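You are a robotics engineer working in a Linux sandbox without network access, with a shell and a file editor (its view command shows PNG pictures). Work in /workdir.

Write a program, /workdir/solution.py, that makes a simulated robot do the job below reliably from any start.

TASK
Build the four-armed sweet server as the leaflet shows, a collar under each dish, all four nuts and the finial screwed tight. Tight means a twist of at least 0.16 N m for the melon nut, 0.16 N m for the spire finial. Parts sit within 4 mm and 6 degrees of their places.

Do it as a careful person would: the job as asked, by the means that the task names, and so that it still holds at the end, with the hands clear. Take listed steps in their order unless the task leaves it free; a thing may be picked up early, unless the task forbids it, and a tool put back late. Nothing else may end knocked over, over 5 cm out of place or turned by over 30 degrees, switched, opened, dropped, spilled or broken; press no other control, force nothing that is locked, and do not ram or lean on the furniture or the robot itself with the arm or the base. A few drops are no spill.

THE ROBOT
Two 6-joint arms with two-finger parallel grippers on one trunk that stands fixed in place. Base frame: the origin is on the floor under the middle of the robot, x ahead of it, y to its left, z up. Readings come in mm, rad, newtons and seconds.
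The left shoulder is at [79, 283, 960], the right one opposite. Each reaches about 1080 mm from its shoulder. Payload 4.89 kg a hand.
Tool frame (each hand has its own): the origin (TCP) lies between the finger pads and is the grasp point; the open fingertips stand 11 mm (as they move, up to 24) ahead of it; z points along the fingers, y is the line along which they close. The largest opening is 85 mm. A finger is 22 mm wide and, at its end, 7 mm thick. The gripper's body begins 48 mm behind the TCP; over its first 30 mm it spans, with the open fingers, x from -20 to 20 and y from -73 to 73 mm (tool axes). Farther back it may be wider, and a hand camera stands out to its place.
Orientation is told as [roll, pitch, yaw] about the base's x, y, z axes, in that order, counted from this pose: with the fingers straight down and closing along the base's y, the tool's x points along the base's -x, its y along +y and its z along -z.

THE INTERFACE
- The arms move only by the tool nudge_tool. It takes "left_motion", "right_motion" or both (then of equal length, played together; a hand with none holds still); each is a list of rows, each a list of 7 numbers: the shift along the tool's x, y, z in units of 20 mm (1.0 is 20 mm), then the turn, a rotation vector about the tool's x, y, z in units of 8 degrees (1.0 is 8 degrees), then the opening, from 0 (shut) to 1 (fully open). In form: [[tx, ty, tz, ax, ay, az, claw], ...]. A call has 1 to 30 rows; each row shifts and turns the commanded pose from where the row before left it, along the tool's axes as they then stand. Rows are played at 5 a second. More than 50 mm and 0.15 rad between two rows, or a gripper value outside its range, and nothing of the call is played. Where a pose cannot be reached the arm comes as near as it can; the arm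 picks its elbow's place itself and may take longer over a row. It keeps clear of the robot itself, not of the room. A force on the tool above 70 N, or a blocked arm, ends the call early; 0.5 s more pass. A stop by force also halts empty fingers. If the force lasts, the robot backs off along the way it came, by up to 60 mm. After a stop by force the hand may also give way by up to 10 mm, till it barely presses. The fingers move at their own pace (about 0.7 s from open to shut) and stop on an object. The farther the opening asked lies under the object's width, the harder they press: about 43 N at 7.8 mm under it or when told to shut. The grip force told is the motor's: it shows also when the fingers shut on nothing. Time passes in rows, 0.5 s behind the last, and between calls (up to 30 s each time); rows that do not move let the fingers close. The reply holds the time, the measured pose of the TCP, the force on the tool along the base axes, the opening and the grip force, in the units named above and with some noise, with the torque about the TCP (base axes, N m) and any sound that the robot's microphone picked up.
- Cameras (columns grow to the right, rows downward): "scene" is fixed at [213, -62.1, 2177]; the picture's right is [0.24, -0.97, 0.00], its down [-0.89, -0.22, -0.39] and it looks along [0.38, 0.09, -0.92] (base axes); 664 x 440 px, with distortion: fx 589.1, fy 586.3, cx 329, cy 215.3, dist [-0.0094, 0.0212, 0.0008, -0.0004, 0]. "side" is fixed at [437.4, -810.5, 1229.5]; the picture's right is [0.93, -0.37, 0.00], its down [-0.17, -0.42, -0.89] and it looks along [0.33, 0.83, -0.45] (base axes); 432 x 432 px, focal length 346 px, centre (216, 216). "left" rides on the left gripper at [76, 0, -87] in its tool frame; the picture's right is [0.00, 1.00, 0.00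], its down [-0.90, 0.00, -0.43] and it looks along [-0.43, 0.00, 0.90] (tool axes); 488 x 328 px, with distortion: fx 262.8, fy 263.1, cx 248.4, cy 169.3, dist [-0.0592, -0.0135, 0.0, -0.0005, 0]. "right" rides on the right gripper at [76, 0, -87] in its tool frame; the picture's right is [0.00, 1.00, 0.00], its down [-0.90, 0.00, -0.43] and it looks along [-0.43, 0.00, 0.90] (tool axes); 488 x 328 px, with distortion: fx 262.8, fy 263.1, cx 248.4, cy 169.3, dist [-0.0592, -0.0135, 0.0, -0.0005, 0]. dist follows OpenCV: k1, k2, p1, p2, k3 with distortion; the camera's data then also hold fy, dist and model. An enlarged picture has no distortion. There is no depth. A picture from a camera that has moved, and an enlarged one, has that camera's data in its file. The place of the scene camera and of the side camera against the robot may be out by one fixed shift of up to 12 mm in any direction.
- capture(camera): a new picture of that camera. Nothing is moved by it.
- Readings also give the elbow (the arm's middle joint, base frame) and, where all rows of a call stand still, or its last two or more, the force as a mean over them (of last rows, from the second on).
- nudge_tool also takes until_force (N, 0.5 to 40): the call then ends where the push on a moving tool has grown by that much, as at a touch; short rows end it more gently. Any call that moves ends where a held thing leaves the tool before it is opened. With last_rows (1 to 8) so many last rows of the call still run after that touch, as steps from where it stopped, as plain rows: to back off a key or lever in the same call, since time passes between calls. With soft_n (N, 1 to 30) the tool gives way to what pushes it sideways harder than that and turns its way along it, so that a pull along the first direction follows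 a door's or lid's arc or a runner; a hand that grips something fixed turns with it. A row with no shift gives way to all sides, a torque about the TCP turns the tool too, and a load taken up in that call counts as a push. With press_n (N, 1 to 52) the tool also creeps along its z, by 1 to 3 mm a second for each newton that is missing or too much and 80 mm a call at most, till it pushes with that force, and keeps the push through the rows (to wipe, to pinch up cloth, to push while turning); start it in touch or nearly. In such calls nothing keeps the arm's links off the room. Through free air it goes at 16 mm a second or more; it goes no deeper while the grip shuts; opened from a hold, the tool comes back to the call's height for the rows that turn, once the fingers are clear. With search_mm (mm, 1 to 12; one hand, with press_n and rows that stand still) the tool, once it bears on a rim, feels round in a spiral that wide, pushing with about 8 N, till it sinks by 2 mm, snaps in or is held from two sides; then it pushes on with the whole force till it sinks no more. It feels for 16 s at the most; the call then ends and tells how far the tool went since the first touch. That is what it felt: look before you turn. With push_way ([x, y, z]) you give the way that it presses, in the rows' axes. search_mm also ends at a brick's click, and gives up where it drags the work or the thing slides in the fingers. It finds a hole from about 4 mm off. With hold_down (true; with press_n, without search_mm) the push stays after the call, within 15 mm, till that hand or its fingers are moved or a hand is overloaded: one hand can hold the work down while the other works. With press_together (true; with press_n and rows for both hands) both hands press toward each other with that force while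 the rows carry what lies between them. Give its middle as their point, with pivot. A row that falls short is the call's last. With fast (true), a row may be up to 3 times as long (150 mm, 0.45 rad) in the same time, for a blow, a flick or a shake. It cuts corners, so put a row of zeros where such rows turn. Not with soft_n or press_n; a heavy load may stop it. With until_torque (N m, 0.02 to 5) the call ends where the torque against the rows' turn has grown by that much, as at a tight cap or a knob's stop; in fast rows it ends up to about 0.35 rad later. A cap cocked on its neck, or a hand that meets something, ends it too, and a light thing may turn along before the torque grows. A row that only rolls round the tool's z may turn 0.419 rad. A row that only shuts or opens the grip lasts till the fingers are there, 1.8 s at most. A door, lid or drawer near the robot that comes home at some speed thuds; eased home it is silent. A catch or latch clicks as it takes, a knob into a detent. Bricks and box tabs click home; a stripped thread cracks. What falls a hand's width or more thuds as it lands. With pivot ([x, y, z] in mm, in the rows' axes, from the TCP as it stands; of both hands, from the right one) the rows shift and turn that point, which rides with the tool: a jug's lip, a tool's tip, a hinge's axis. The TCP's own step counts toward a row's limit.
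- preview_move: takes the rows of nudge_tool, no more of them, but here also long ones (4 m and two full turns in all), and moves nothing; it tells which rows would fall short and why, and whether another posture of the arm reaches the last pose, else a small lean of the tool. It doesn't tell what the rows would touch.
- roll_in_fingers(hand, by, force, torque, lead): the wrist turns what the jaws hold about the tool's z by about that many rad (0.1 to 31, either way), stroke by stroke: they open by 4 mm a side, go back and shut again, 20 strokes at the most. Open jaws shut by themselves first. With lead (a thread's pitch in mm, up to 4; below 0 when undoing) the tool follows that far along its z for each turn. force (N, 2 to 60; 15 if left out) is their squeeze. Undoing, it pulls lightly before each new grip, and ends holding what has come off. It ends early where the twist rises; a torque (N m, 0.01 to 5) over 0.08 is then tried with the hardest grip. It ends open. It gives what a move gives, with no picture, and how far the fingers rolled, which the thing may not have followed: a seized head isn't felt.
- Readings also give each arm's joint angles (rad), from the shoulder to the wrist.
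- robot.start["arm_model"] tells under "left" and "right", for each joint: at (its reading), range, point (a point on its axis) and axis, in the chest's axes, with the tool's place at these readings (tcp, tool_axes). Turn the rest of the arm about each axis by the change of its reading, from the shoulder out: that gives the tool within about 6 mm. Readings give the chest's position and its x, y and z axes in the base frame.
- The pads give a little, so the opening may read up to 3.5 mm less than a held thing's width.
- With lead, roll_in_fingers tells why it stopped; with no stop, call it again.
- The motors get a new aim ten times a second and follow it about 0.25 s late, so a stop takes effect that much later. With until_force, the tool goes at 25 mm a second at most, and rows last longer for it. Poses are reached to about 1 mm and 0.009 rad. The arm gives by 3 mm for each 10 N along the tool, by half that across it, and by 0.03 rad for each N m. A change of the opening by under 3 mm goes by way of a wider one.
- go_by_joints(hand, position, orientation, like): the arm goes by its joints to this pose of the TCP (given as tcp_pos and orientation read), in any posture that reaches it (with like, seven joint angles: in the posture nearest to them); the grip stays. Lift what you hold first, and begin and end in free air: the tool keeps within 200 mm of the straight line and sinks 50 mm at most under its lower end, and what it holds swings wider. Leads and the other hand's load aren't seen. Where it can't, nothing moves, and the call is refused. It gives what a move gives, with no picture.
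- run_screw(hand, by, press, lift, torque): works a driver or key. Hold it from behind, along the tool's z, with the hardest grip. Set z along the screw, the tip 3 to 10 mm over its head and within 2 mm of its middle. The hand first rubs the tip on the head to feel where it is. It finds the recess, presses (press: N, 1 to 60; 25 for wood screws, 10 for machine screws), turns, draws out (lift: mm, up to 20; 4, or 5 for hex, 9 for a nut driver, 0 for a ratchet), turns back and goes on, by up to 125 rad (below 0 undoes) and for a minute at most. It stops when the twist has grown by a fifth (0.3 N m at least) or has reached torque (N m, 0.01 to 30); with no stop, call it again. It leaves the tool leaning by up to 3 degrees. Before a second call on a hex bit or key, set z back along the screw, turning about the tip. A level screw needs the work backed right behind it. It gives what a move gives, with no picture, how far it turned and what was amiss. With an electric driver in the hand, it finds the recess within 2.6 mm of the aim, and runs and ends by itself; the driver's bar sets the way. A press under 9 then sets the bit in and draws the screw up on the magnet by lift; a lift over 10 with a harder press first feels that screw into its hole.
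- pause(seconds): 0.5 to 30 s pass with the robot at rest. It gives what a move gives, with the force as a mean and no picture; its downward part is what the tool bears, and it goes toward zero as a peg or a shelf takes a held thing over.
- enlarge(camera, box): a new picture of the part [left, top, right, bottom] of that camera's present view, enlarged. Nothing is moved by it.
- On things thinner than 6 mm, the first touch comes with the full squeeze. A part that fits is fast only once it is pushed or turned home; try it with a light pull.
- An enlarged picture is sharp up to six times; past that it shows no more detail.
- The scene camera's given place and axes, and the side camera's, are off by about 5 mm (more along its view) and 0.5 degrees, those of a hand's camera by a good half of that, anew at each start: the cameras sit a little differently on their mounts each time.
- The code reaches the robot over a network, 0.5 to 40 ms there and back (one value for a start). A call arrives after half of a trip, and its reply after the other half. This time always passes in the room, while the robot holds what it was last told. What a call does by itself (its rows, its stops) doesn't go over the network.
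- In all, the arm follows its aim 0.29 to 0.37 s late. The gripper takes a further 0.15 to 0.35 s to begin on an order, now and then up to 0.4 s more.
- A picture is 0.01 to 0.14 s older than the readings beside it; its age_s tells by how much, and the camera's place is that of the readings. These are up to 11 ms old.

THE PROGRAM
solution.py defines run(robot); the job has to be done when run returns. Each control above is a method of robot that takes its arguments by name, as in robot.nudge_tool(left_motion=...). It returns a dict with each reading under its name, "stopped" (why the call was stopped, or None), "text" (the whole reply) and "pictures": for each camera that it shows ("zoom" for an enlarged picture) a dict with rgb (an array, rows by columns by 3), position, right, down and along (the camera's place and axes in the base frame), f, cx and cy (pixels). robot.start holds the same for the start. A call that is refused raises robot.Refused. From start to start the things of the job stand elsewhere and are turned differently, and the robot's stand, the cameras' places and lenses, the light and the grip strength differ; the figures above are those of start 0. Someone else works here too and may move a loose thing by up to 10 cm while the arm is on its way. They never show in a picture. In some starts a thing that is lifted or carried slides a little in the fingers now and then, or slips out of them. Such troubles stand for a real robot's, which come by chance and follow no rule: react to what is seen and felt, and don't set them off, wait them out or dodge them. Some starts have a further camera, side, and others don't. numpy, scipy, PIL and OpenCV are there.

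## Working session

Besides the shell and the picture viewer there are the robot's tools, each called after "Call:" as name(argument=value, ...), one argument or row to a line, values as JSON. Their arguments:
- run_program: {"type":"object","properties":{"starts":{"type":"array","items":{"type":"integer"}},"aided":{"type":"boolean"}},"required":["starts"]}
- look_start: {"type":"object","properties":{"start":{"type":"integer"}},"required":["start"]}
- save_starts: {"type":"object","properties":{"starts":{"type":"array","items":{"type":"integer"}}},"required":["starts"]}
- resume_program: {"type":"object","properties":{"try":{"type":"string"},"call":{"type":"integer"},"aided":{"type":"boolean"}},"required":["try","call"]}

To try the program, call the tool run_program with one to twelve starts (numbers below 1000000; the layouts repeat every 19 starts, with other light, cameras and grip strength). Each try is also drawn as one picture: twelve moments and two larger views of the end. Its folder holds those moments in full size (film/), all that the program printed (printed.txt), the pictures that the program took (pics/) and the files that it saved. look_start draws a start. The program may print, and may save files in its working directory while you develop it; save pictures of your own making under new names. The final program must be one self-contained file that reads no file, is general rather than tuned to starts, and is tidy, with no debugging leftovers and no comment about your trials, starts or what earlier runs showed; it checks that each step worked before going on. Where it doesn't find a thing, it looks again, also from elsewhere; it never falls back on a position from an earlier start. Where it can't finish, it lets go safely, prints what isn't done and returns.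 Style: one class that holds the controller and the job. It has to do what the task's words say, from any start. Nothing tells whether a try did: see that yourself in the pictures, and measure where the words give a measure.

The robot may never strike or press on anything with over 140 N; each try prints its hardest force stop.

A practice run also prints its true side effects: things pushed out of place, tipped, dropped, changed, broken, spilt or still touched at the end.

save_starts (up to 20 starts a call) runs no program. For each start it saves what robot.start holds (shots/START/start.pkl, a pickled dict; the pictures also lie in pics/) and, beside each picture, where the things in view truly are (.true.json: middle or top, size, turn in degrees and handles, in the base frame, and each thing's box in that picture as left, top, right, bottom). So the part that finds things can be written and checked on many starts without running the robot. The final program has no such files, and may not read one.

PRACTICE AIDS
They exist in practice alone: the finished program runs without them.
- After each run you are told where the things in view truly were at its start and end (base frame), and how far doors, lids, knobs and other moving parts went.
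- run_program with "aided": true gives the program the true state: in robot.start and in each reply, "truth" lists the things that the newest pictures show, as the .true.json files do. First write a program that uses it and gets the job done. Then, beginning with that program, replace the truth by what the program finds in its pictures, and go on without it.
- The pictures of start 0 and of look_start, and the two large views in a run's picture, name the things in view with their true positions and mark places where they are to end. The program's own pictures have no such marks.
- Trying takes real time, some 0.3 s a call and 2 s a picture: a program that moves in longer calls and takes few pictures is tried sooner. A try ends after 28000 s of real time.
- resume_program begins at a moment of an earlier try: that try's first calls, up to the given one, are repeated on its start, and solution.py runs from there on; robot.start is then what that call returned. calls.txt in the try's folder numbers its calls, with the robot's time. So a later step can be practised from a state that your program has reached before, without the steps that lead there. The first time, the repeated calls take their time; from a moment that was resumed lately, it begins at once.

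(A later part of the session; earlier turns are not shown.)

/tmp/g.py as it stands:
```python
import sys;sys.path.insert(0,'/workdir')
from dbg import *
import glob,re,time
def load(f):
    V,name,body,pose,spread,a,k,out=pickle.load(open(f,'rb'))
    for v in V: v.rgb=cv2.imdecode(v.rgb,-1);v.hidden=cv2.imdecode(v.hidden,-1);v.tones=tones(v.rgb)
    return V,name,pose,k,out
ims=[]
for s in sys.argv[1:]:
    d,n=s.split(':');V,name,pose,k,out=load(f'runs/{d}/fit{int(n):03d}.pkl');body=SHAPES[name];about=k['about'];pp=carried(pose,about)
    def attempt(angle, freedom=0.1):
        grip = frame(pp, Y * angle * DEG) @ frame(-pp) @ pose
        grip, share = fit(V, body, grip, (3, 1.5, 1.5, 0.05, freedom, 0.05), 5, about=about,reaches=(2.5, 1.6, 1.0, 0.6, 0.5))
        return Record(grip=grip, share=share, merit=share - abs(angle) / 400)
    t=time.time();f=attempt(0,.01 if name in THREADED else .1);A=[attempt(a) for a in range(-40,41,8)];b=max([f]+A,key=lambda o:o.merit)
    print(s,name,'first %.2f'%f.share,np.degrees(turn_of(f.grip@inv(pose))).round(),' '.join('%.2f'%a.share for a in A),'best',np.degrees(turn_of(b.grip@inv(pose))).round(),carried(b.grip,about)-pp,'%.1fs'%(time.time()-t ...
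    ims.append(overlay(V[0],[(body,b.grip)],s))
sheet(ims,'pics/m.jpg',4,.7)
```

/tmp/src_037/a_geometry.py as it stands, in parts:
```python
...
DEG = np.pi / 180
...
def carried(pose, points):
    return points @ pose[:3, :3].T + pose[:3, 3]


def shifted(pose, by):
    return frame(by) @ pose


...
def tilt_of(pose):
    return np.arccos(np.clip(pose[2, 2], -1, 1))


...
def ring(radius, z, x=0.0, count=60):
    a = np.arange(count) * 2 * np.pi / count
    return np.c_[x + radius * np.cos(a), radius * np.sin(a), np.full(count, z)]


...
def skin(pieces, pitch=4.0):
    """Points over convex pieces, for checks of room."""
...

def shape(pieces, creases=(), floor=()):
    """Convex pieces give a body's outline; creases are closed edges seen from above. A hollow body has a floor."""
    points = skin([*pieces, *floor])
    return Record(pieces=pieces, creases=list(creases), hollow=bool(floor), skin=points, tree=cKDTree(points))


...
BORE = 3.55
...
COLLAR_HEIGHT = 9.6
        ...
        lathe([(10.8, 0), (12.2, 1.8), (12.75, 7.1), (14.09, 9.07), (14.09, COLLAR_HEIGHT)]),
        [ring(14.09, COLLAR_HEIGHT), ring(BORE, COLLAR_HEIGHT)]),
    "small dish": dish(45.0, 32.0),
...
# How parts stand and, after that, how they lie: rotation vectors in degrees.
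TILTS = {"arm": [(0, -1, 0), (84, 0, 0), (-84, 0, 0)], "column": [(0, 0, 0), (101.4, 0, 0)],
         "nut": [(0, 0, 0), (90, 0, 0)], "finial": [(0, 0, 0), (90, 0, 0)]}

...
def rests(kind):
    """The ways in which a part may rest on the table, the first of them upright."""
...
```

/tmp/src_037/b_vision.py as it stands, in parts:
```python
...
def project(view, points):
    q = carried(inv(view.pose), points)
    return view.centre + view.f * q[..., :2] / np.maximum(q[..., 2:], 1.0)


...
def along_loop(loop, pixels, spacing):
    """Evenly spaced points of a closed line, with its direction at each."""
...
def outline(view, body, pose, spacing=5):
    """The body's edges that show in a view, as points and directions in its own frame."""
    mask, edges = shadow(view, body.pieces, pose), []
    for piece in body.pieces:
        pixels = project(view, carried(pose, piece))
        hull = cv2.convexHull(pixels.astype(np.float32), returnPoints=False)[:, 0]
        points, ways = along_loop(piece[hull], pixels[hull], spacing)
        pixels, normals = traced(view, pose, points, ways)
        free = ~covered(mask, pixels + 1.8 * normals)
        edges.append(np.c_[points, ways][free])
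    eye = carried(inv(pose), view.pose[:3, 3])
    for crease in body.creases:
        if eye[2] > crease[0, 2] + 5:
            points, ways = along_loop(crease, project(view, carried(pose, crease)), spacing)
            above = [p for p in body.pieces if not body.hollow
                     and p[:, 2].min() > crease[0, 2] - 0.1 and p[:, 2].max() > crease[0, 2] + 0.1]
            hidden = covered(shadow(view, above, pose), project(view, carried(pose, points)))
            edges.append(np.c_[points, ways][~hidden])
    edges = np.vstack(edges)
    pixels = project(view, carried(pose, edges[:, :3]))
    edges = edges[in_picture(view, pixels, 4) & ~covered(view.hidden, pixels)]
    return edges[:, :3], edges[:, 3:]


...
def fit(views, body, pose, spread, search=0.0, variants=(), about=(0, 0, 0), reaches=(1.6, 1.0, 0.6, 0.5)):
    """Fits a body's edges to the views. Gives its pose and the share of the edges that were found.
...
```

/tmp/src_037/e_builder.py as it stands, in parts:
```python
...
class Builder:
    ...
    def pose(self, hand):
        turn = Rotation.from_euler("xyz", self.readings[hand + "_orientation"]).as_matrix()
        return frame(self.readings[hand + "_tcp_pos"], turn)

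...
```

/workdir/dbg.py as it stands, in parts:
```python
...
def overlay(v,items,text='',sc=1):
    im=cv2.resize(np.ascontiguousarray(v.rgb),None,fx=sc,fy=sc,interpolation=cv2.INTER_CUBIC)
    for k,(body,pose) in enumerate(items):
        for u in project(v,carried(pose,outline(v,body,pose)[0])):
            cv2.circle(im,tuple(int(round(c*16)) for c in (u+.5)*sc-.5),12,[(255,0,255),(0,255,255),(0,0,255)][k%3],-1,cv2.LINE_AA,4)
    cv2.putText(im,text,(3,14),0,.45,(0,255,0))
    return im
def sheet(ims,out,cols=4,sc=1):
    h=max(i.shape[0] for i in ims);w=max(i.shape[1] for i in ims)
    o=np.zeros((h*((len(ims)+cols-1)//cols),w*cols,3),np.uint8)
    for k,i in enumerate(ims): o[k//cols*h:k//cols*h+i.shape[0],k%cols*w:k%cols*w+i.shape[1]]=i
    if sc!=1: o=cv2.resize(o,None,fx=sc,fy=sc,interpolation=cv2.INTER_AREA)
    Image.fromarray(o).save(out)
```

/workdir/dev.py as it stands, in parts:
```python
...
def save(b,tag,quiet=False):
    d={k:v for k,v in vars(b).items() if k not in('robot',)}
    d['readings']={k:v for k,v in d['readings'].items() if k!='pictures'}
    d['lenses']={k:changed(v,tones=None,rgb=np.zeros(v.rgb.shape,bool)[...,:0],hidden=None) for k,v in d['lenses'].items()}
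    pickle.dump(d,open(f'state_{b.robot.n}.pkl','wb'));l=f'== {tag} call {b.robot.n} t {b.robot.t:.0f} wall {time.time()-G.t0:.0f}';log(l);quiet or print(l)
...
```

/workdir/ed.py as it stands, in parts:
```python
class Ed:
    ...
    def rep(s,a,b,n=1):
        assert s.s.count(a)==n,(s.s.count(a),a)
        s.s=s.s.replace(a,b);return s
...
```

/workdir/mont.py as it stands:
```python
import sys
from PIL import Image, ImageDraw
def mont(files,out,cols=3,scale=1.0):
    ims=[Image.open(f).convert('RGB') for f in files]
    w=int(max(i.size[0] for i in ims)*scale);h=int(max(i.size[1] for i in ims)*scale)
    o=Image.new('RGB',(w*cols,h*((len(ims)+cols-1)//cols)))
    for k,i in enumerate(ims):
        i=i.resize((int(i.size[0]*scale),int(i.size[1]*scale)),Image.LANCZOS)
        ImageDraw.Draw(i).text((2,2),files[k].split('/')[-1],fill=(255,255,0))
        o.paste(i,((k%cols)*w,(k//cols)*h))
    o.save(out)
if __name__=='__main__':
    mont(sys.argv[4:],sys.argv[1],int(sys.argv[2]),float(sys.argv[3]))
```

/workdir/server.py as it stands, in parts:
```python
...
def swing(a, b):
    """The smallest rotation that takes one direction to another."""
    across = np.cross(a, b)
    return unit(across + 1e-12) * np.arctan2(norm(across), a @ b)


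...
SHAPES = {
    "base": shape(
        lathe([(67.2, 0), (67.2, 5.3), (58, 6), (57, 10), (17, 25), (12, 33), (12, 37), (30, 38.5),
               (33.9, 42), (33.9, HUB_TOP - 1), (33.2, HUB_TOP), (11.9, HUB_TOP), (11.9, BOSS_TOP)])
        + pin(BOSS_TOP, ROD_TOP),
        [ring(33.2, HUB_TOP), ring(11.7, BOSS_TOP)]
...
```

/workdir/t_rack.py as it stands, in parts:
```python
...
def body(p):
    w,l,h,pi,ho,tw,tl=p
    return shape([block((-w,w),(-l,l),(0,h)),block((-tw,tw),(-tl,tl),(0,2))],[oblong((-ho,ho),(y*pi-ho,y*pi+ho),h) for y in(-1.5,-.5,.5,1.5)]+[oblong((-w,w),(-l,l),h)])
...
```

```bash
cd /workdir; for r in 20 21 24 26; do echo == $r; grep -E '^!! (Drop|Set|Not)|^  survey|^  fit.*(locate|<listcomp>)' runs/038_start$r/log.txt | awk '/Drop|Setback|Not f/{n=4} /survey/{n=3} {if(n>0){print; n--}}' | grep -v 'left the tool$' | cut -c1-150 | head -60; done
```

```text
== 20
!! Dropped small dish at [808. 106. 797.] lean 27
  survey 98 [('small dish', [645.0, 257.0], 0, 1.24), ('small dish', [765.0, 62.0], 0, 1.22)]
  fit22 #117 locate column 0.95 d [ 0.3  -0.01 -0.11] w [-0. -0.  0.]
!! Dropped column at [ 680. -234.  866.] lean 0
  survey 128 [('small dish', [645.0, 257.0], 0, 1.24), ('small dish', [765.0, 62.0], 0, 1.21), ('column', [670.0, -150.0], 0, 1.91)]
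  fit24 #147 locate column 0.95 d [-0.15  0.13 -0.09] w [-0. -0.  0.]
  fit27 #161 locate column 0.94 d [-0.2  -0.37 -0.26] w [-0. -0.  0.]
!! Dropped arm at [ 914. -237.  810.] lean 7
  survey 265 [('small dish', [645.0, 256.0], 0, 1.25), ('small dish', [765.0, 62.0], 0, 1.21), ('arm', [890.0, -257.0], 84, 1.88)]
  fit49 #284 locate arm 0.80 d [ 1.08 -1.41 -0.83] w [ 0.5  0.1 -0.1]
!! Dropped arm at [ 927. -248.  794.] lean 4
  survey 295 [('small dish', [765.0, 62.0], 0, 1.21), ('arm', [884.0, -259.0], 84, 1.85)]
  fit51 #314 locate arm 0.83 d [-0.4   0.58 -0.7 ] w [-0.1 -1.   0.1]
  fit54 #330 locate arm 0.73 d [ 0.72  0.46 -0.94] w [-0.5 -2.2  0.2]
!! Setback: the column isn't between the fingers
  survey 499 [('small dish', [765.0, 62.0], 0, 1.21), ('column', [694.0, -343.0], 0, 1.92)]
  fit87 #518 locate column 0.98 d [ 0.42  0.3  -0.1 ] w [ 0. -0. -0.]
  fit92 #544 locate collar 0.97 d [-0.18 -0.01  0.1 ] w [ 0. -0. -0.]
!! Dropped collar at [ 813. -142.  884.] lean 0
  survey 555 [('small dish', [644.0, 256.0], 0, 1.24), ('small dish', [765.0, 62.0], 0, 1.21), ('collar', [817.0, -154.0], 0, 1.84)]
  fit94 #574 locate collar 0.97 d [-0.08  0.48  0.04] w [ 0.  0. -0.]
  fit99 #603 locate collar 0.97 d [0.58 0.08 0.09] w [-0.  0. -0.]
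!! Dropped nut at [ 673. -266.  799.] lean 42
  survey 699 [('small dish', [644.0, 256.0], 0, 1.25), ('small dish', [765.0, 62.0], 0, 1.22), ('nut', [728.0, -241.0], 0, 1.67)]
  fit119 #718 locate small dish 0.91 d [ 0.16  0.74 -0.16] w [ 0. -0.  0.]
  fit124 #746 locate small dish 0.88 d [ 0.32 -0.13 -0.4 ] w [ 0.  0. -0.]
!! Dropped nut at [ 815. -224.  910.] lean 0
  survey 874 [('nut', [827.0, -270.0], 0, 1.91)]
  fit153 #893 locate nut 0.81 d [-0.38  0.03 -0.07] w [ 0. -0.  0.]
  fit154 #893 locate nut 0.50 d [ 0.36 -1.81  0.24] w [  -0.     0.  -148.2]
!! Dropped nut at [ 797. -150.  910.] lean 0
  survey 904 [('nut', [802.0, -172.0], 0, 1.76)]
  fit158 #923 locate nut 0.84 d [-0.19 -0.08 -0.07] w [0. 0. 0.]
  fit159 #923 locate nut 0.60 d [-0.38  0.33 -0.44] w [   0.7   -2.2 -168.8]
== 21
!! Dropped nut at [ 706. -155.  797.] lean 0
  survey 121 [('nut', [706.0, -154.0], 0, 1.92)]
  fit31 #139 locate nut 0.84 d [-0.14  0.12 -0.1 ] w [ 0. -0. -0.]
  fit32 #139 locate nut 0.54 d [ 0.08 -0.37  0.16] w [ 1.8  1.4 79.2]
!! Dropped nut at [801. 170. 798.] lean 0
  survey 150 [('nut', [799.0, 167.0], 0, 1.87)]
  fit36 #168 locate base 0.90 d [-0.15  0.57  0.12] w [0. 0. 5.]
  fit37 #175 locate base 0.91 d [0.48 1.45 0.07] w [ 0.   0.  -3.5]
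!! Dropped arm at [ 859. -417.  990.] lean 6
  survey 289 [('arm', [856.0, -654.0], 84, 1.57)]
  fit58 #307 locate arm 0.73 d [ 0.38 -0.75 -1.4 ] w [2.2 1.1 0.8]
!! Dropped arm at [ 895. -620.  795.] lean 0
  survey 320 [('arm', [789.0, -603.0], 84, 1.76)]
  fit60 #338 locate arm 0.75 d [ 0.34  0.28 -2.16] w [ 1.4 -2.   0.4]
  fit63 #354 locate arm 0.75 d [-0.05  0.67 -1.37] w [ 0.6  2.  -0.1]
!! Dropped column at [ 727.  -10. 1018.] lean 0
  survey 420 [('column', [703.0, -22.0], 0, 1.86)]
  fit76 #438 locate column 0.95 d [ 0.45  0.27 -0.24] w [-0. -0.  0.]
!! Dropped column at [ 766. -103.  851.] lean 0
  survey 449 [('column', [762.0, -96.0], 0, 1.93)]
  fit78 #467 locate column 0.95 d [-0.01  0.03 -0.28] w [-0. -0.  0.]
  fit83 #495 locate collar 1.00 d [0.13 0.22 0.09] w [0. 0. 0.]
!! Dropped collar at [699. -16. 884.] lean 7
  survey 506 [('collar', [674.0, -31.0], 0, 1.94)]
  fit85 #524 locate collar 1.00 d [ 0.47 -0.14  0.2 ] w [ 0.  0. -0.]
!! Dropped collar at [ 769. -105.  796.] lean 30
  survey 535 [('collar', [766.0, -100.0], 0, 1.97)]
  fit87 #553 locate collar 0.97 d [-0.26 -0.09  0.04] w [0. 0. 0.]
  fit92 #584 locate collar 0.95 d [-0.97 -0.59  0.02] w [0. 0. 0.]
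!! Dropped nut at [ 665. -134.  910.] lean 0
  survey 825 [('nut', [665.0, -134.0], 0, 1.83)]
  fit137 #843 locate nut 0.80 d [ 0.19  0.33 -0.09] w [-0. -0.  0.]
  fit138 #843 locate nut 0.56 d [ 0.29 -0.29  0.13] w [ 2.2  1.  49.6]
!! Dropped finial at [726.  25. 963.] lean 0
  survey 1013 [('finial', [783.0, -75.0], 0, 1.27)]
  fit179 #1031 locate nut 0.58 d [-5.28 -2.33 -0.12] w [ 0. -0.  0.]
  fit180 #1031 locate nut 0.73 d [-3.95 -0.94  0.41] w [ -0.1   0.2 -69.9]
!! Dropped finial at [ 776. -116.  795.] lean 22
  survey 1047 [('finial', [786.0, -112.0], 0, 1.26)]
  fit186 #1065 locate nut 0.66 d [-6.29 -1.33 -0.03] w [-0. -0.  0.]
  fit187 #1065 locate nut 0.67 d [-4.03 -0.65  1.16] w [ -0.8   1.  -69.7]
== 24
!! Dropped arm at [ 849. -165.  878.] lean 8
  survey 142 [('arm', [867.0, -144.0], 1, 1.93)]
  fit32 #158 locate arm 0.88 d [ 0.01  0.39 -2.53] w [ 0.1 -0.1  0. ]
!! Dropped arm at [831. -74. 905.] lean 8
  survey 169 [('arm', [827.0, 13.0], 84, 1.83)]
  fit34 #186 locate arm 0.72 d [-0.98  0.58 -3.55] w [-1.7 -0.4 -1.2]
  fit37 #200 locate arm 0.78 d [ 0.11 -1.4  -4.23] w [0.1 1.9 0.5]
!! Setback: the right arm was stopped: stopped in row 8 (right hand): the held thing left the tool; the commanded pose is now the measured one
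  survey 260 [('arm', [835.0, -247.0], 84, 1.82)]
  fit50 #276 locate arm 0.42 d [-0.46 -1.1   1.2 ] w [ 2.5 -0.8 -0.7]
!! Setback: the arm isn't where it was
  survey 278 [('arm', [835.0, -247.0], 84, 1.82)]
  fit51 #294 locate arm 0.71 d [-0.71 -1.4  -3.83] w [-0.2 -0.6  0.5]
  fit52 #297 locate arm 0.69 d [0.18 0.28 1.01] w [-0.4 -1.8  0.5]
!! Dropped column at [ 729.  -17. 1018.] lean 0
  survey 434 [('column', [665.0, -12.0], 101, 1.92)]
  fit78 #450 locate column 0.88 d [-0.7  -1.81 -2.2 ] w [ 0.4  0.4 -0.5]
  fit79 #453 locate column 0.90 d [-0.3   1.55  0.64] w [ 0.8  0.7 -0. ]
!! Dropped column at [630.  46. 800.] lean 40
  survey 483 [('column', [658.0, 56.0], 101, 1.83)]
  fit85 #499 locate column 0.88 d [ 0.79  1.67 -2.09] w [-0.6  1.1 -0.3]
  fit88 #513 locate column 0.86 d [-0.68 -0.17  0.19] w [ 0. -0.  0.]
!! Dropped collar at [776.  -8. 884.] lean 0
!! Not found: collar
  survey 586 []
  fit101 #630 locate collar 0.96 d [-0.6  -1.19 -0.15] w [0. 0. 0.]
  fit106 #658 locate collar 0.93 d [ 0.06 -0.15 -0.15] w [ 0.  0. -0.]
!! Dropped nut at [ 878. -306.  878.] lean 0
  survey 915 [('collar', [869.0, 9.0], 0, 1.91), ('nut', [877.0, -373.0], 0, 1.82)]
  fit164 #931 locate nut 0.81 d [-0.15 -0.28 -0.15] w [ 0.  0. -0.]
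  fit165 #931 locate nut 0.53 d [ 0.48 -0.59 -0.22] w [ 0.4  0.5 90.4]
!! Dropped collar at [858.  14. 856.] lean 0
  survey 974 [('collar', [863.0, 12.0], 0, 1.93)]
  fit173 #990 locate collar 0.47 d [ 3.72 -3.1  -0.17] w [ 0.  0. -0.]
!! Setback: the collar isn't where it was
  survey 992 [('collar', [863.0, 12.0], 0, 1.92)]
  fit174 #1009 locate collar 0.52 d [ 4.21 -1.64 -0.19] w [-0. -0.  0.]
  fit175 #1013 locate collar 0.48 d [-0.25 -1.47 -0.14] w [ 0.  0. -0.]
!! Setback: the collar isn't where it was
  survey 1016 [('collar', [865.0, 11.0], 0, 1.92)]
  fit176 #1032 locate collar 0.59 d [-3.39 -2.1  -0.19] w [-0. -0.  0.]
  fit177 #1037 locate collar 0.53 d [ 0.57  3.32 -0.11] w [-0. -0.  0.]
!! Setback: the collar has slid in the fingers
  survey 1061 []
  fit181 #1077 locate collar 0.49 d [-2.34 -1.22 -0.17] w [-0.  0. -0.]
!! Setback: the collar isn't where it was
  survey 1079 [('collar', [648.0, 62.0], 0, 1.84)]
  fit182 #1095 locate collar 0.57 d [-5.03 -0.64 -0.28] w [-0.  0. -0.]
!! Setback: the collar doesn't sit where it belongs
!! Not found: collar
  survey 1139 []
!! Setback: no collar is in sight
!! Not found: collar
  survey 1180 []
!! Setback: no collar is in sight
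!! Not found: collar
  survey 1221 []
!! Setback: no collar is in sight
!! Not found: collar
  survey 1262 []
== 26
!! Dropped small dish at [634. 172. 814.] lean 26
  survey 104 [('small dish', [661.0, 137.0], 0, 1.56)]
  fit24 #124 locate small dish 0.86 d [ 0.76  0.87 -0.25] w [ 0. -0. -0.]
!! Dropped small dish at [859. 289. 799.] lean 27
  survey 135 [('small dish', [865.0, 234.0], 0, 1.51)]
  fit26 #156 locate base 0.85 d [0.19 0.74 0.05] w [-0. -0. -1.]
  fit27 #162 locate base 0.85 d [-1.01 -0.4  -0.09] w [-0.  -0.   2.2]
!! Dropped arm at [759. -40. 907.] lean 8
  survey 176 [('base', [746.0, 36.0], 0, 1.78), ('arm', [888.0, -63.0], 84, 1.9)]
  fit30 #196 locate base 0.89 d [-0.71 -0.31 -0.19] w [0.  0.  7.1]
  fit31 #199 locate arm 0.74 d [ 1.01 -0.15 -2.82] w [-0.   2.   0.3]
!! Dropped arm at [ 778. -137.  990.] lean 8
  survey 229 [('base', [745.0, 36.0], 0, 1.79), ('arm', [969.0, -41.0], 84, 1.89)]
  fit37 #249 locate base 0.89 d [-0.02 -0.16 -0.28] w [0.  0.  7.1]
  fit38 #252 locate arm 0.89 d [ 0.49 -0.73 -2.11] w [-0.4 -0.3 -0. ]
!! Dropped column at [669.  16. 990.] lean 0
  survey 429 [('column', [666.0, -25.0], 0, 1.88)]
  fit72 #449 locate column 0.97 d [ 0.01 -0.34 -0.2 ] w [-0. -0. -0.]
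  fit75 #463 locate column 0.95 d [-0.06 -0.08 -0.15] w [ 0. -0.  0.]
!! Dropped collar at [830.  63. 951.] lean 38
  survey 568 [('collar', [932.0, 100.0], 0, 1.11)]
  fit93 #588 locate collar 0.35 d [-2.91 15.55 -0.15] w [ 0.  0. -0.]
!! Setback: the collar isn't where it was
  survey 590 [('collar', [932.0, 100.0], 0, 1.1)]
  fit94 #610 locate collar 0.37 d [3.94 3.66 0.06] w [ 0. -0.  0.]
!! Setback: the collar isn't where it was
  survey 612 [('collar', [932.0, 100.0], 0, 1.08)]
  fit95 #632 locate collar 0.34 d [-2.97 15.44 -0.14] w [ 0. -0.  0.]
!! Setback: the collar isn't where it was
  survey 634 [('collar', [932.0, 100.0], 0, 1.1)]
  fit96 #654 locate collar 0.41 d [3.94 3.83 0.07] w [ 0. -0.  0.]
!! Setback: the collar isn't where it was
  survey 656 [('collar', [932.0, 100.0], 0, 1.11)]
  fit97 #676 locate collar 0.34 d [-2.62 15.11 -0.12] w [ 0. -0.  0.]
!! Setback: the collar isn't where it was
  survey 678 [('collar', [932.0, 100.0], 0, 1.08)]
  fit98 #698 locate collar 0.40 d [3.98 4.14 0.1 ] w [ 0. -0.  0.]
!! Setback: the collar isn't where it was
  survey 700 [('collar', [932.0, 100.0], 0, 1.09)]
  fit99 #720 locate collar 0.32 d [-2.73 15.3  -0.13] w [ 0. -0.  0.]
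!! Setback: the collar isn't where it was
  survey 722 [('collar', [932.0, 100.0], 0, 1.06)]
  fit100 #742 locate collar 0.39 d [4.14 3.79 0.04] w [0. 0. 0.]
!! Setback: the collar isn't where it was
  survey 744 [('collar', [932.0, 100.0], 0, 1.09)]
  fit101 #764 locate collar 0.34 d [-2.85 15.63 -0.14] w [ 0. -0.  0.]
!! Setback: the collar isn't where it was
!! Not done, still to be mounted: 2 x collar, 4 x small dish, 4 x nut, 1 x collar, 1 x large dish, 1 x finial
```

```bash
cd /workdir && python mont.py pics/m.jpg 3 0.85 runs/038_start24/fit173a.jpg runs/038_start24/fit176a.jpg runs/038_start24/fit18[4-6]a.jpg runs/038_start26/fit093a.jpg runs/038_start26/fit094a.jpg runs/038_start24/fit050a.jpg runs/038_start21/fit180a.jpg; ls runs/038_start24/fit18*; ls runs/038_start24/survey*; sed -n '/Dropped collar at .776/,+32p' runs/038_start24/log.txt | cut -c1-140 | grep -v go_b
```

```text
runs/038_start24/fit180.pkl
runs/038_start24/fit180a.jpg
runs/038_start24/fit181.pkl
runs/038_start24/fit181a.jpg
runs/038_start24/fit182.pkl
runs/038_start24/fit182a.jpg
runs/038_start24/fit183.pkl
runs/038_start24/fit183a.jpg
runs/038_start24/fit184.pkl
runs/038_start24/fit184a.jpg
runs/038_start24/fit184b.jpg
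runs/038_start24/fit185.pkl
runs/038_start24/fit185a.jpg
runs/038_start24/fit186.pkl
runs/038_start24/fit186a.jpg
runs/038_start24/fit187.pkl
runs/038_start24/fit187a.jpg
runs/038_start24/fit188.pkl
runs/038_start24/fit188a.jpg
runs/038_start24/survey_1016.jpg
runs/038_start24/survey_1061.jpg
runs/038_start24/survey_1079.jpg
runs/038_start24/survey_1139.jpg
runs/038_start24/survey_1180.jpg
runs/038_start24/survey_1221.jpg
runs/038_start24/survey_1262.jpg
runs/038_start24/survey_142.jpg
runs/038_start24/survey_169.jpg
runs/038_start24/survey_260.jpg
runs/038_start24/survey_278.jpg
runs/038_start24/survey_4.jpg
runs/038_start24/survey_434.jpg
runs/038_start24/survey_483.jpg
runs/038_start24/survey_586.jpg
runs/038_start24/survey_915.jpg
runs/038_start24/survey_974.jpg
runs/038_start24/survey_992.jpg
!! Dropped collar at [776.  -8. 884.] lean 0
  #582 nudg l t898 w1176 [776.1  -8.1 883.7] F[0.  0.2 0.9] g0.0 travel<measure_post 
act>mount>insert>line_up>measure_post>measure_post>travel>
!! Setback: the left arm was stopped: left the tool
  #583 nudg l t899 w1177 [776.1  -8.1 883.7] F[ 0.2  0.6 -0.6] g36.6 set_fingers<let_go 
  #584 nudg l t900 w1177 [776.2  -7.8 942.7] F[0.9 0.2 0. ] g36.6 let_go<back_off 
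  #585 nudg l t905 w1181 [ 396.3  518.5 1017.3] F[-1.1  1.6 -0.5] g36.6 travel<park 
  #600 nudg l t911 w1197 [ 560.5  429.4 1009.1] F[ 0.2 -0.7  0.5] g36.6 travel<survey 
  #603 nudg l t915 w1201 [ 559.5  131.4 1009.9] F[-0.6 -0.1 -0.4] g36.6 travel<survey 
  #606 nudg l t919 w1205 [ 779.7  429.7 1010.3] F[ 0.  -0.1 -1.2] g36.6 travel<survey 
  #609 nudg l t923 w1209 [ 779.9  130.  1008.9] F[ 0.5 -0.6 -0.4] g36.6 travel<survey 
  #612 nudg l t928 w1214 [ 400.4  521.1 1021.3] F[1.  0.2 0.9] g36.6 travel<park 
  #614 nudg r t931 w1217 [ 561.4 -429.8 1008.9] F[ 0.6 -0.4 -0.6] g37.1 travel<survey 
  #617 nudg r t935 w1221 [ 559.  -130.3 1010.4] F[-0.2  0.7  0.8] g37.1 travel<survey 
  #620 nudg r t940 w1225 [ 778.6 -430.6 1010.4] F[1.9 0.5 0.2] g37.1 travel<survey 
  #623 nudg r t944 w1229 [ 779.6 -130.2 1009.5] F[-0.5 -0.2  0. ] g37.1 travel<survey 
!! Not found: collar
  survey 586 []
== act call 625 t 946 wall 1235
  #626 nudg r t954 w1242 [ 400.6 -519.2 1017.5] F[-0.8 -0.5 -0.4] g37.1 travel<park 
  #628 nudg l t960 w1245 [887.2 176.  825.2] F[0.5 0.5 0.7] g36.6 travel<take 
```

View /workdir/pics/m.jpg

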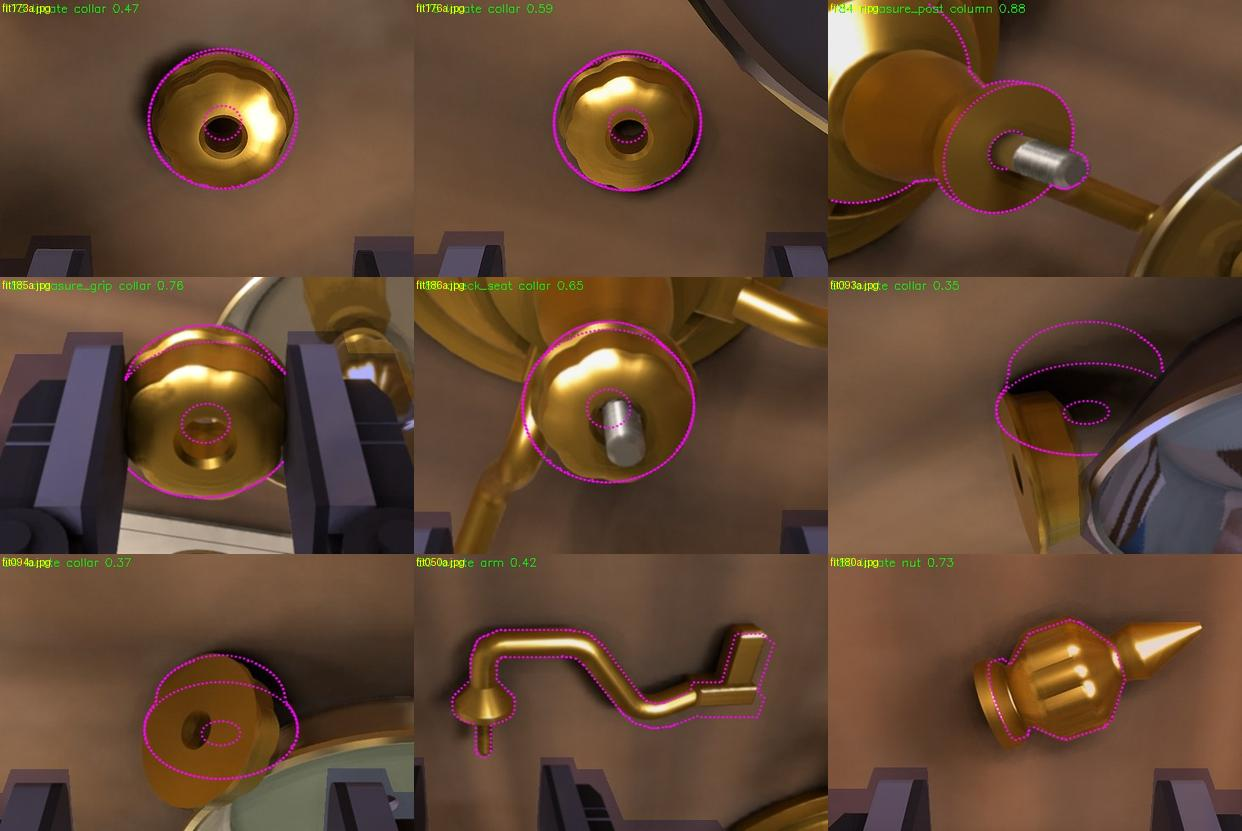

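```bash
cd /workdir && python - <<'E'
from PIL import Image
a=Image.open('runs/038_start24/survey_586.jpg');b=Image.open('runs/038_start24/survey_915.jpg');c=Image.open('runs/038_start26/survey_568.jpg')
box=(700,250,1300,800);o=Image.new('RGB',(1800,550))
for k,i in enumerate((a,b,c)): o.paste(i.crop(box),(600*k,0))
o.save('pics/m.jpg',quality=90)
E
grep -B12 "column isn't" runs/038_start20/log.txt | cut -c1-140; grep -h -E 'locate small dish' runs/038_start24/log.txt; grep -A14 'fit1[12][0-9] .*locate small dish' runs/038_start24/log.txt | grep -E 'grip|go_gently' | cut -c1-120
```

```text
  fit85 #482 check_seat arm 0.90 d [ 0.38  0.1  -0.36] w [0.7 1.3 0.2]
!! seat arm 0.9 [-0.07  0.11  0.83] 1.4
** arm on 3 right #482 wall 941
== act call 482 t 696 wall 941
  #483 nudg r t701 w947 [ 686.6 -329.8  883.1] F[-0.9 -0.4 -0.9] g32.3 travel<take 
  #484 go_b r t702 w948 [ 688.9 -329.5  884.3] F[-0.3 -1.1  0.1] g32.3 travel<take 
  fit86 #485 locate column 0.97 d [ 0.14  0.   -0.19] w [-0. -0.  0.]
  #486 nudg r t705 w952 [ 686.5 -330.8  830. ] F[ 0.  -0.6 -0.8] g32.3 go_gently<take 
  #487 go_b r t706 w952 [ 689.1 -329.4  823.7] F[ 0.8 -0.6 -0.1] g31.8 take<take 
  #488 nudg r t707 w954 [ 689.2 -329.2  823.7] F[ 0.3 -0.2 -0.3] g23.0 set_fingers<grip 
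  #489 nudg r t709 w956 [ 691.1 -330.6  852.6] F[-0.3  0.2 -0.7] g7.2 go_gently<take 
act>mount>take>take>measure_grip>check_grip>
!! Setback: the column isn't between the fingers
  fit116 #715 locate small dish 0.77 d [ 2.69  0.43 -0.47] w [ 0.  0. -0.]
  fit121 #740 locate small dish 0.82 d [-0.47 -0.46 -0.21] w [-0.  0. -0.]
  fit126 #768 locate small dish 0.90 d [ 0.26  0.64 -0.3 ] w [-0.  0.  0.]
  fit131 #793 locate small dish 0.81 d [-0.29  0.1  -0.34] w [-0.  0.  0.]
  #716 nudg l t1071 w1383 [896.3  72.  774.7] F[-0.2 -0.2 -1.2] g13.7 go_gently<take 
  #718 nudg l t1073 w1386 [897.7  70.  770.5] F[-1.1  0.   3.8] g4.9 set_fingers<grip 
  #719 nudg l t1075 w1388 [897.7  69.9 795.5] F[-0.8  0.1 -0.1] g4.4 go_gently<take 
  fit117 #720 measure_grip small dish 0.73 d [1.14 0.82 0.64] w [3.  0.1 0.7]
  fit119 #727 measure_grip small dish 0.76 d [-0.11 -0.23 -0.54] w [-0.1  0.4  0. ]
  #741 nudg l t1099 w1427 [772.5 218.3 774.2] F[-0.7 -1.   0.6] g12.8 go_gently<take 
  #743 nudg l t1101 w1429 [774.2 214.6 770.4] F[ 0.3 -0.7  2.7] g4.8 set_fingers<grip 
  #744 nudg l t1103 w1432 [773.7 215.  796. ] F[ 0.2 -0.5 -1.3] g4.3 go_gently<take 
  fit122 #745 measure_grip small dish 0.65 d [ 1.37  0.49 -0.11] w [ 3.  -0.7  0.8]
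  fit124 #752 measure_grip small dish 0.74 d [-0.6  -0.47  0.54] w [ 0.4  0.8 -0.1]
  #769 nudg l t1130 w1467 [827.6 269.2 774.2] F[-0.4 -0.5  0.7] g12.8 go_gently<take 
  #771 nudg l t1132 w1469 [829.2 272.  770.4] F[0.9 0.5 2.1] g4.8 set_fingers<grip 
  #772 nudg l t1134 w1472 [829.3 271.2 796.4] F[ 0.1 -0.8 -0.3] g4.4 go_gently<take 
  fit127 #773 measure_grip small dish 0.73 d [ 0.1  -0.79 -1.36] w [-1.5 -1.1 -0.5]
  fit129 #780 measure_grip small dish 0.87 d [-0.13  0.4   1.79] w [-1.4  0.8  0. ]
```

View /workdir/pics/m.jpg

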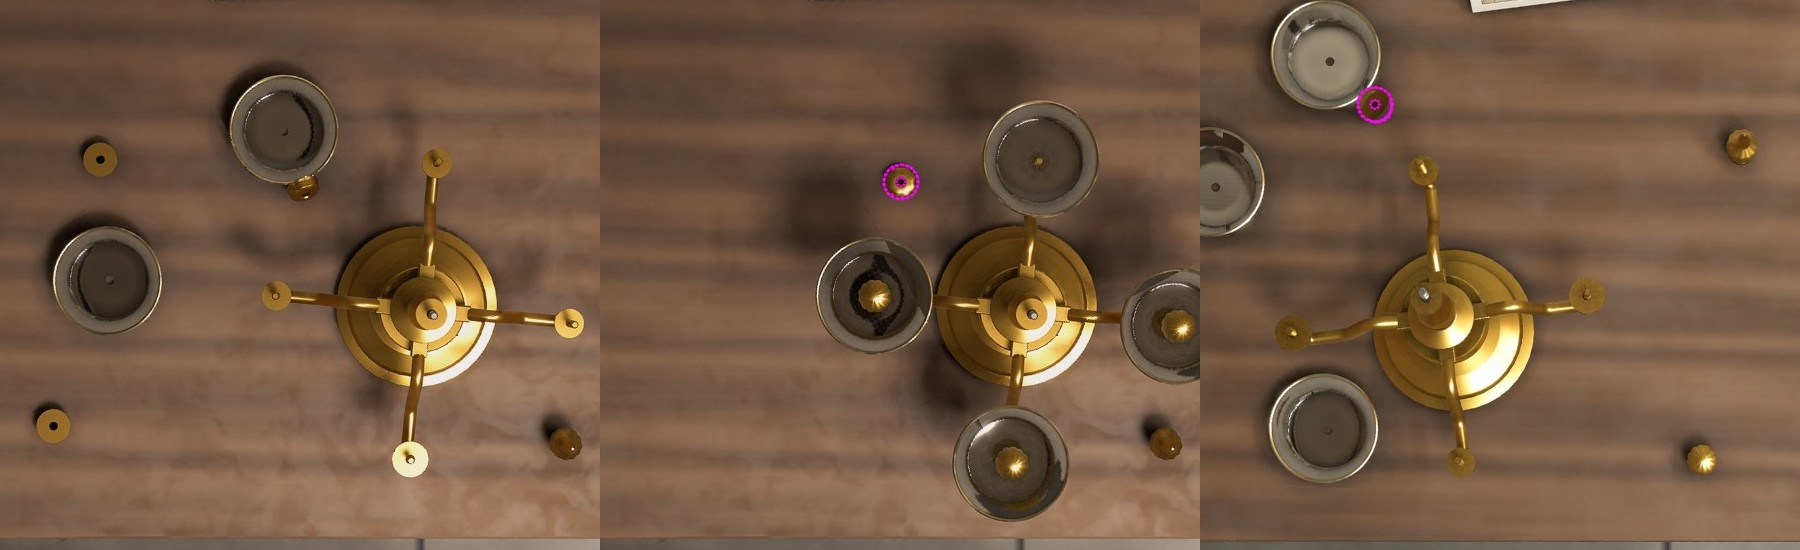

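```bash
cd /workdir && ls runs/037_start53/film; python - <<'E'
from PIL import Image
import glob
f=sorted(glob.glob('/workdir/runs/037_start53/film/*'));print(Image.open(f[0]).size)
from server import *
from scipy.spatial import ConvexHull
P=np.vstack(SHAPES['arm'].pieces);H=ConvexHull(P);com=np.array([50,0,17.])
for eq,s in zip(H.equations,H.simplices):
    n=eq[:3];foot=com-n*(n@com+eq[3]);T=P[s];w=np.linalg.lstsq(np.r_[T.T,[[1,1,1]]],np.r_[foot,1],rcond=None)[0]
    if w.min()>-0.02: print('arm',n.round(3),np.degrees(swing(n,-Z)).round(1),'h',round(-(n@com+eq[3]),1),T.round(0).tolist())
for k,c in(('nut',13.5),('finial',17),('column',28),('collar',5.1)):
    P=np.vstack(SHAPES[k].pieces);P=P[(abs(P[:,1])<1e-6)][:,[0,2]];H=ConvexHull(P)
    for eq,s in zip(H.equations,H.simplices):
        if eq[0]>0.3:
            a,b=P[s];t=((np.array([0,c])-a)@(b-a))/((b-a)@(b-a));print(k,a,b,round(t,2),round(np.degrees(np.arctan2(eq[0],-eq[1])),1))
E
grep -n -E 'small dish|act call' runs/037_start53/log.txt | grep -B1 'attempt small' | head -30 | cut -c1-120
```

```text
00_0s.png
01_64s.png
02_117s.png
03_168s.png
04_251s.png
05_358s.png
06_553s.png
07_754s.png
08_929s.png
09_1086s.png
10_1344s.png
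11_1546s.png
(640, 400)
arm [-0.05   0.995 -0.09 ] [-84.7  -4.3   0. ] h 8.6 [[-6.0, 6.0, 20.0], [-4.0, 4.0, 0.0], [93.0, 11.0, 24.0]]
arm [-0.04  -0.    -0.999] [ 0.  -2.3  0. ] h 18.7 [[64.0, 0.0, -2.0], [-4.0, -4.0, 0.0], [-4.0, 4.0, 0.0]]
arm [-0.05  -0.995 -0.09 ] [84.7 -4.3  0. ] h 8.6 [[93.0, -11.0, 24.0], [-4.0, -4.0, 0.0], [-6.0, -6.0, 20.0]]
arm [-0.995  0.    -0.104] [  0. -84.   0.] h 55.8 [[-6.0, 6.0, 20.0], [-4.0, -4.0, 0.0], [-6.0, -6.0, 20.0]]
nut [9. 0.] [12.25 10.4 ] 0.94 72.6
nut [12.25 19.4 ] [12.25 10.4 ] 0.66 90.0
nut [11.  21.4] [ 3.8 26.7] 0.47 143.6
nut [11.  21.4] [12.25 19.4 ] 0.37 122.0
finial [10.65  0.  ] [12.7 12.1] 1.22 80.4
finial [12.7 21.5] [12.7 12.1] 0.48 90.0
finial [12.7 21.5] [ 0.8 47.4] 0.04 114.7
column [26.   2.3] [26.  0.] -11.17 90.0
column [26.   2.3] [11.5 74.7] 0.41 101.3
collar [14.09  9.6 ] [14.09  9.07] 8.49 90.0
collar [12.2  1.8] [14.09  9.07] 0.02 75.4
collar [12.2  1.8] [10.8  0. ] 2.14 52.1
71:== act call 84 t 121 wall 176
77:  fit22 #90 attempt small dish 0.82 d [-0.13  0.43 -0.49] w [-0.  0. -0.]
82:  fit23 #95 attempt small dish 0.79 d [ 0.76 -0.58 -0.75] w [-1.5  0.8 -0.9]
85:  fit24 #98 attempt small dish 0.78 d [-0.5   0.69  0.51] w [-1.4 -0.4 -0.5]
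91:  fit25 #104 attempt small dish 0.84 d [-0.48 -0.65 -0.64] w [-0.  0. -0.]
--
567:== act call 479 t 698 wall 864
572:  fit163 #484 attempt small dish 0.80 d [-0.54 -0.04 -0.49] w [-0.  0. -0.]
577:  fit164 #489 attempt small dish 0.71 d [ 0.99 -0.92 -1.03] w [-1.5  0.9 -0.5]
583:  fit166 #496 attempt small dish 0.85 d [-0.72  0.66  2.04] w [-1.2 -1.4 -0.3]
--
600:== act call 509 t 738 wall 915
603:  fit168 #512 attempt small dish 0.77 d [ 0.73  1.91 -0.31] w [ 0.  0. -0.]
608:  fit169 #517 attempt small dish 0.75 d [ 0.28  1.23 -0.06] w [1.7 1.1 0.6]
614:  fit171 #524 attempt small dish 0.75 d [-0.04 -0.6   0.27] w [ 1.4 -0.4 -0.1]
--
631:== act call 537 t 771 wall 965
634:  fit173 #540 attempt small dish 0.82 d [ 1.3   1.75 -0.54] w [-0.  0. -0.]
639:  fit174 #545 attempt small dish 0.77 d [-0.7  -0.42  0.68] w [-1.8  0.   0.2]
645:  fit176 #552 attempt small dish 0.77 d [-0.07  0.46  0.91] w [-0.9  0.1  0.1]
--
659:== act call 562 t 799 wall 1006
664:  fit178 #567 attempt small dish 0.04 d [  5.35 -12.08   0.  ] w [ 0.  0. -0.]
--
669:== act call 585 t 812 wall 1035
672:  fit179 #588 attempt small dish 0.82 d [-0.93 -0.28 -0.7 ] w [-0.  0. -0.]
677:  fit180 #593 attempt small dish 0.74 d [-0.02 -0.78 -0.94] w [-1.2  0.6 -0.3]
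683:  fit182 #600 attempt small dish 0.87 d [-0.08  0.71  2.11] w [-1.5 -0.4  0.3]
```

```bash
cd /workdir && python mont.py pics/m.jpg 3 0.8 runs/037_start53/film/0[2-7]*.png; sed -n 71,112p runs/037_start53/log.txt | grep -E 'set_down|let_go|fit|act' | cut -c1-120
```

```text
== act call 84 t 121 wall 176
  fit21 #87 attempt base 0.76 d [ 3.17  1.73 -0.09] w [ 0.  -0.   3.5]
  fit22 #90 attempt small dish 0.82 d [-0.13  0.43 -0.49] w [-0.  0. -0.]
  fit23 #95 attempt small dish 0.79 d [ 0.76 -0.58 -0.75] w [-1.5  0.8 -0.9]
  fit24 #98 attempt small dish 0.78 d [-0.5   0.69  0.51] w [-1.4 -0.4 -0.5]
  #99 nudg r t145 w205 [ 627.  -304.8  776.7] F[-0.2  0.3  0.3] g4.3 go_gently<set_down 
  #100 go_b r t146 w206 [ 627.1 -304.8  773.4] F[ 0.4 -0.3 -0.3] g4.3 set_down<shift 
  #101 nudg r t148 w208 [ 627.3 -303.9  769.8] F[0.3 0.5 0.4] g4.3 touch_down<set_down stopped in row 8 (right hand): TO
  #102 nudg r t149 w209 [ 627.3 -303.9  769.7] F[ 0.3 -0.3  0. ] g12.9 set_fingers<let_go 
  #103 nudg r t150 w210 [ 617.5 -332.   821.4] F[-0.3  0.3 -0.1] g12.9 let_go<set_down 
  fit25 #104 attempt small dish 0.84 d [-0.48 -0.65 -0.64] w [-0.  0. -0.]
== act call 104 t 150 wall 211
  fit26 #107 attempt collar 0.98 d [-0.71 -0.33 -0.2 ] w [-0.  0.  0.]
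  fit27 #112 attempt collar 0.96 d [ 0.71  0.08 -0.48] w [ 0.5 -0.1 -0. ]
  fit28 #115 attempt collar 0.96 d [ 0.03  0.02 -0.07] w [-0.1  0.1 -0.1]
  #116 nudg r t168 w231 [ 736.4 -208.4  772.2] F[-0.2  0.4 -0.8] g28.9 go_gently<set_down 
  #117 go_b r t168 w231 [ 736.5 -208.7  768.9] F[-0.4 -0.4 -0.2] g28.9 set_down<shift 
  #118 nudg r t170 w234 [ 736.8 -207.7  765.8] F[-0.3 -0.1  0.3] g28.9 touch_down<set_down stopped in row 7 (right hand)
  #119 nudg r t172 w236 [ 736.9 -207.7  765.8] F[0.3 0.4 1.2] g37.5 set_fingers<let_go 
  #120 nudg r t173 w237 [ 736.6 -207.8  826.3] F[ 0.5 -0.6 -0.9] g37.5 let_go<set_down 
  fit29 #121 attempt collar 0.98 d [-0.47  0.12 -0.19] w [0. 0. 0.]
== act call 121 t 173 wall 237
```

View /workdir/pics/m.jpg

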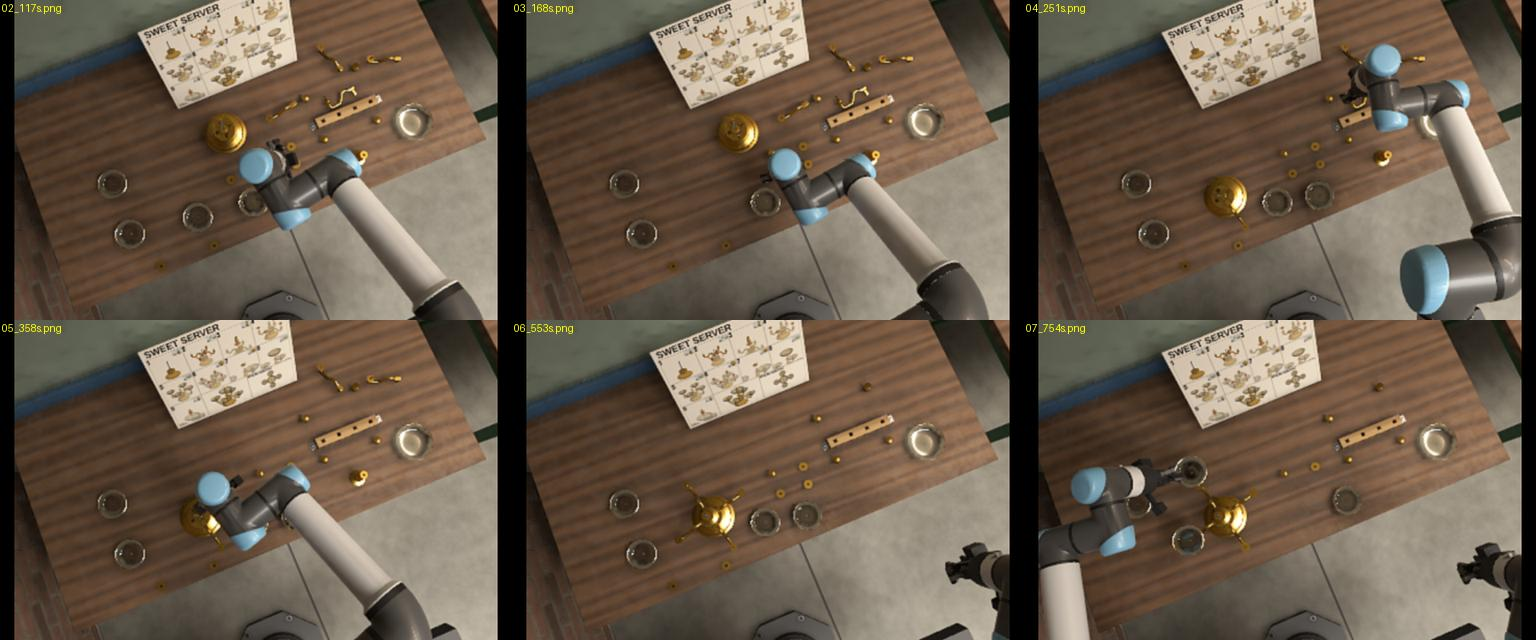

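```bash
cd /workdir && python - <<'E'
from ed import Ed
with Ed('src/a_geometry.py') as e:
    e.rep('''def shape(pieces, creases=(), floor=()):
    """Convex pieces give a body's outline; creases are closed edges seen from above. A hollow body has a floor."""
    points = skin([*pieces, *floor])
    return Record(pieces=pieces, creases=list(creases), hollow=bool(floor), skin=points, tree=cKDTree(points))
''','''def shape(pieces, creases=(), floor=(), sole=()):
    """Convex pieces give a body's outline. Creases are closed edges seen from above, those of the sole
    are seen from below. A hollow body has a floor."""
    points = skin([*pieces, *floor])
    return Record(pieces=pieces, creases=creases, sole=sole, hollow=bool(floor), skin=points, tree=cKDTree(points))
''')
    e.rep('''        [ring(14.09, COLLAR_HEIGHT), ring(BORE, COLLAR_HEIGHT)]),''','''        [ring(14.09, COLLAR_HEIGHT), ring(BORE, COLLAR_HEIGHT)], sole=[ring(4.2, 0), ring(12.2, 1.8)]),''')
    e.rep('''TILTS = {"arm": [(0, -1, 0), (84, 0, 0), (-84, 0, 0)], "column": [(0, 0, 0), (101.4, 0, 0)],
         "nut": [(0, 0, 0), (90, 0, 0)], "finial": [(0, 0, 0), (90, 0, 0)]}''','''TILTS = {"arm": [(0, -1, 0), (84.7, -4.3, 0), (-84.7, -4.3, 0)], "column": [(0, 0, 0), (101.4, 0, 0)],
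         "collar": [(0, 0, 0), (76, 0, 0), (180, 0, 0)], "nut": [(0, 0, 0), (90, 0, 0)],
         "finial": [(0, 0, 0), (90, 0, 0)]}''')
with Ed('src/b_vision.py') as e:
    e.rep('''    edges = np.vstack(edges)
''','''    edges += [np.hstack(along_loop(crease, project(view, carried(pose, crease)), spacing))
              for crease in body.sole if eye[2] < -5]
    edges = np.vstack(edges)
''')
E
python build.py; cat > /tmp/c.py <<'E'
exec(open('/tmp/g.py').read().split('ims=[]')[0])
ims=[]
for s in ['038_start24:173','038_start24:176','038_start24:181','038_start24:101','038_start26:93','038_start26:94']:
    d,n=s.split(':');V,name,pose,k,out=load(f'runs/{d}/fit{int(n):03d}.pkl');body=SHAPES[name]
    place=np.r_[pose[:2,3],pose[2,3]];R=rests(name);o=[]
    for g in (R[:1],R[1:37],R[37:38]):
        g=[shifted(r,place) for r in g]
        p,sh=fit(V,body,g[0],(4,4,.3,0,0,0) if len(g)==1 else (4,4,1,.15,.15,.15),12,g[1:],body.skin.mean(0));o.append((sh,p))
    print(s,[(round(a,2),round(tilt_of(p)/DEG)) for a,p in o])
    ims.append(overlay(V[0],[(body,max(o,key=lambda o:o[0])[1])],s))
sheet(ims,'pics/m.jpg',3,1)
E
python /tmp/c.py
```

```text
038_start24:173 [(0.47, 0), (0.61, 75), (0.9, 180)]
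038_start24:176 [(0.59, 0), (0.58, 76), (0.86, 180)]
038_start24:181 [(0.5, 0), (0.4, 75), (0.81, 180)]
038_start24:101 [(0.96, 0), (0.62, 66), (0.44, 180)]
038_start26:93 [(0.35, 0), (0.73, 76), (0.43, 180)]
038_start26:94 [(0.37, 0), (0.96, 76), (0.33, 180)]
```

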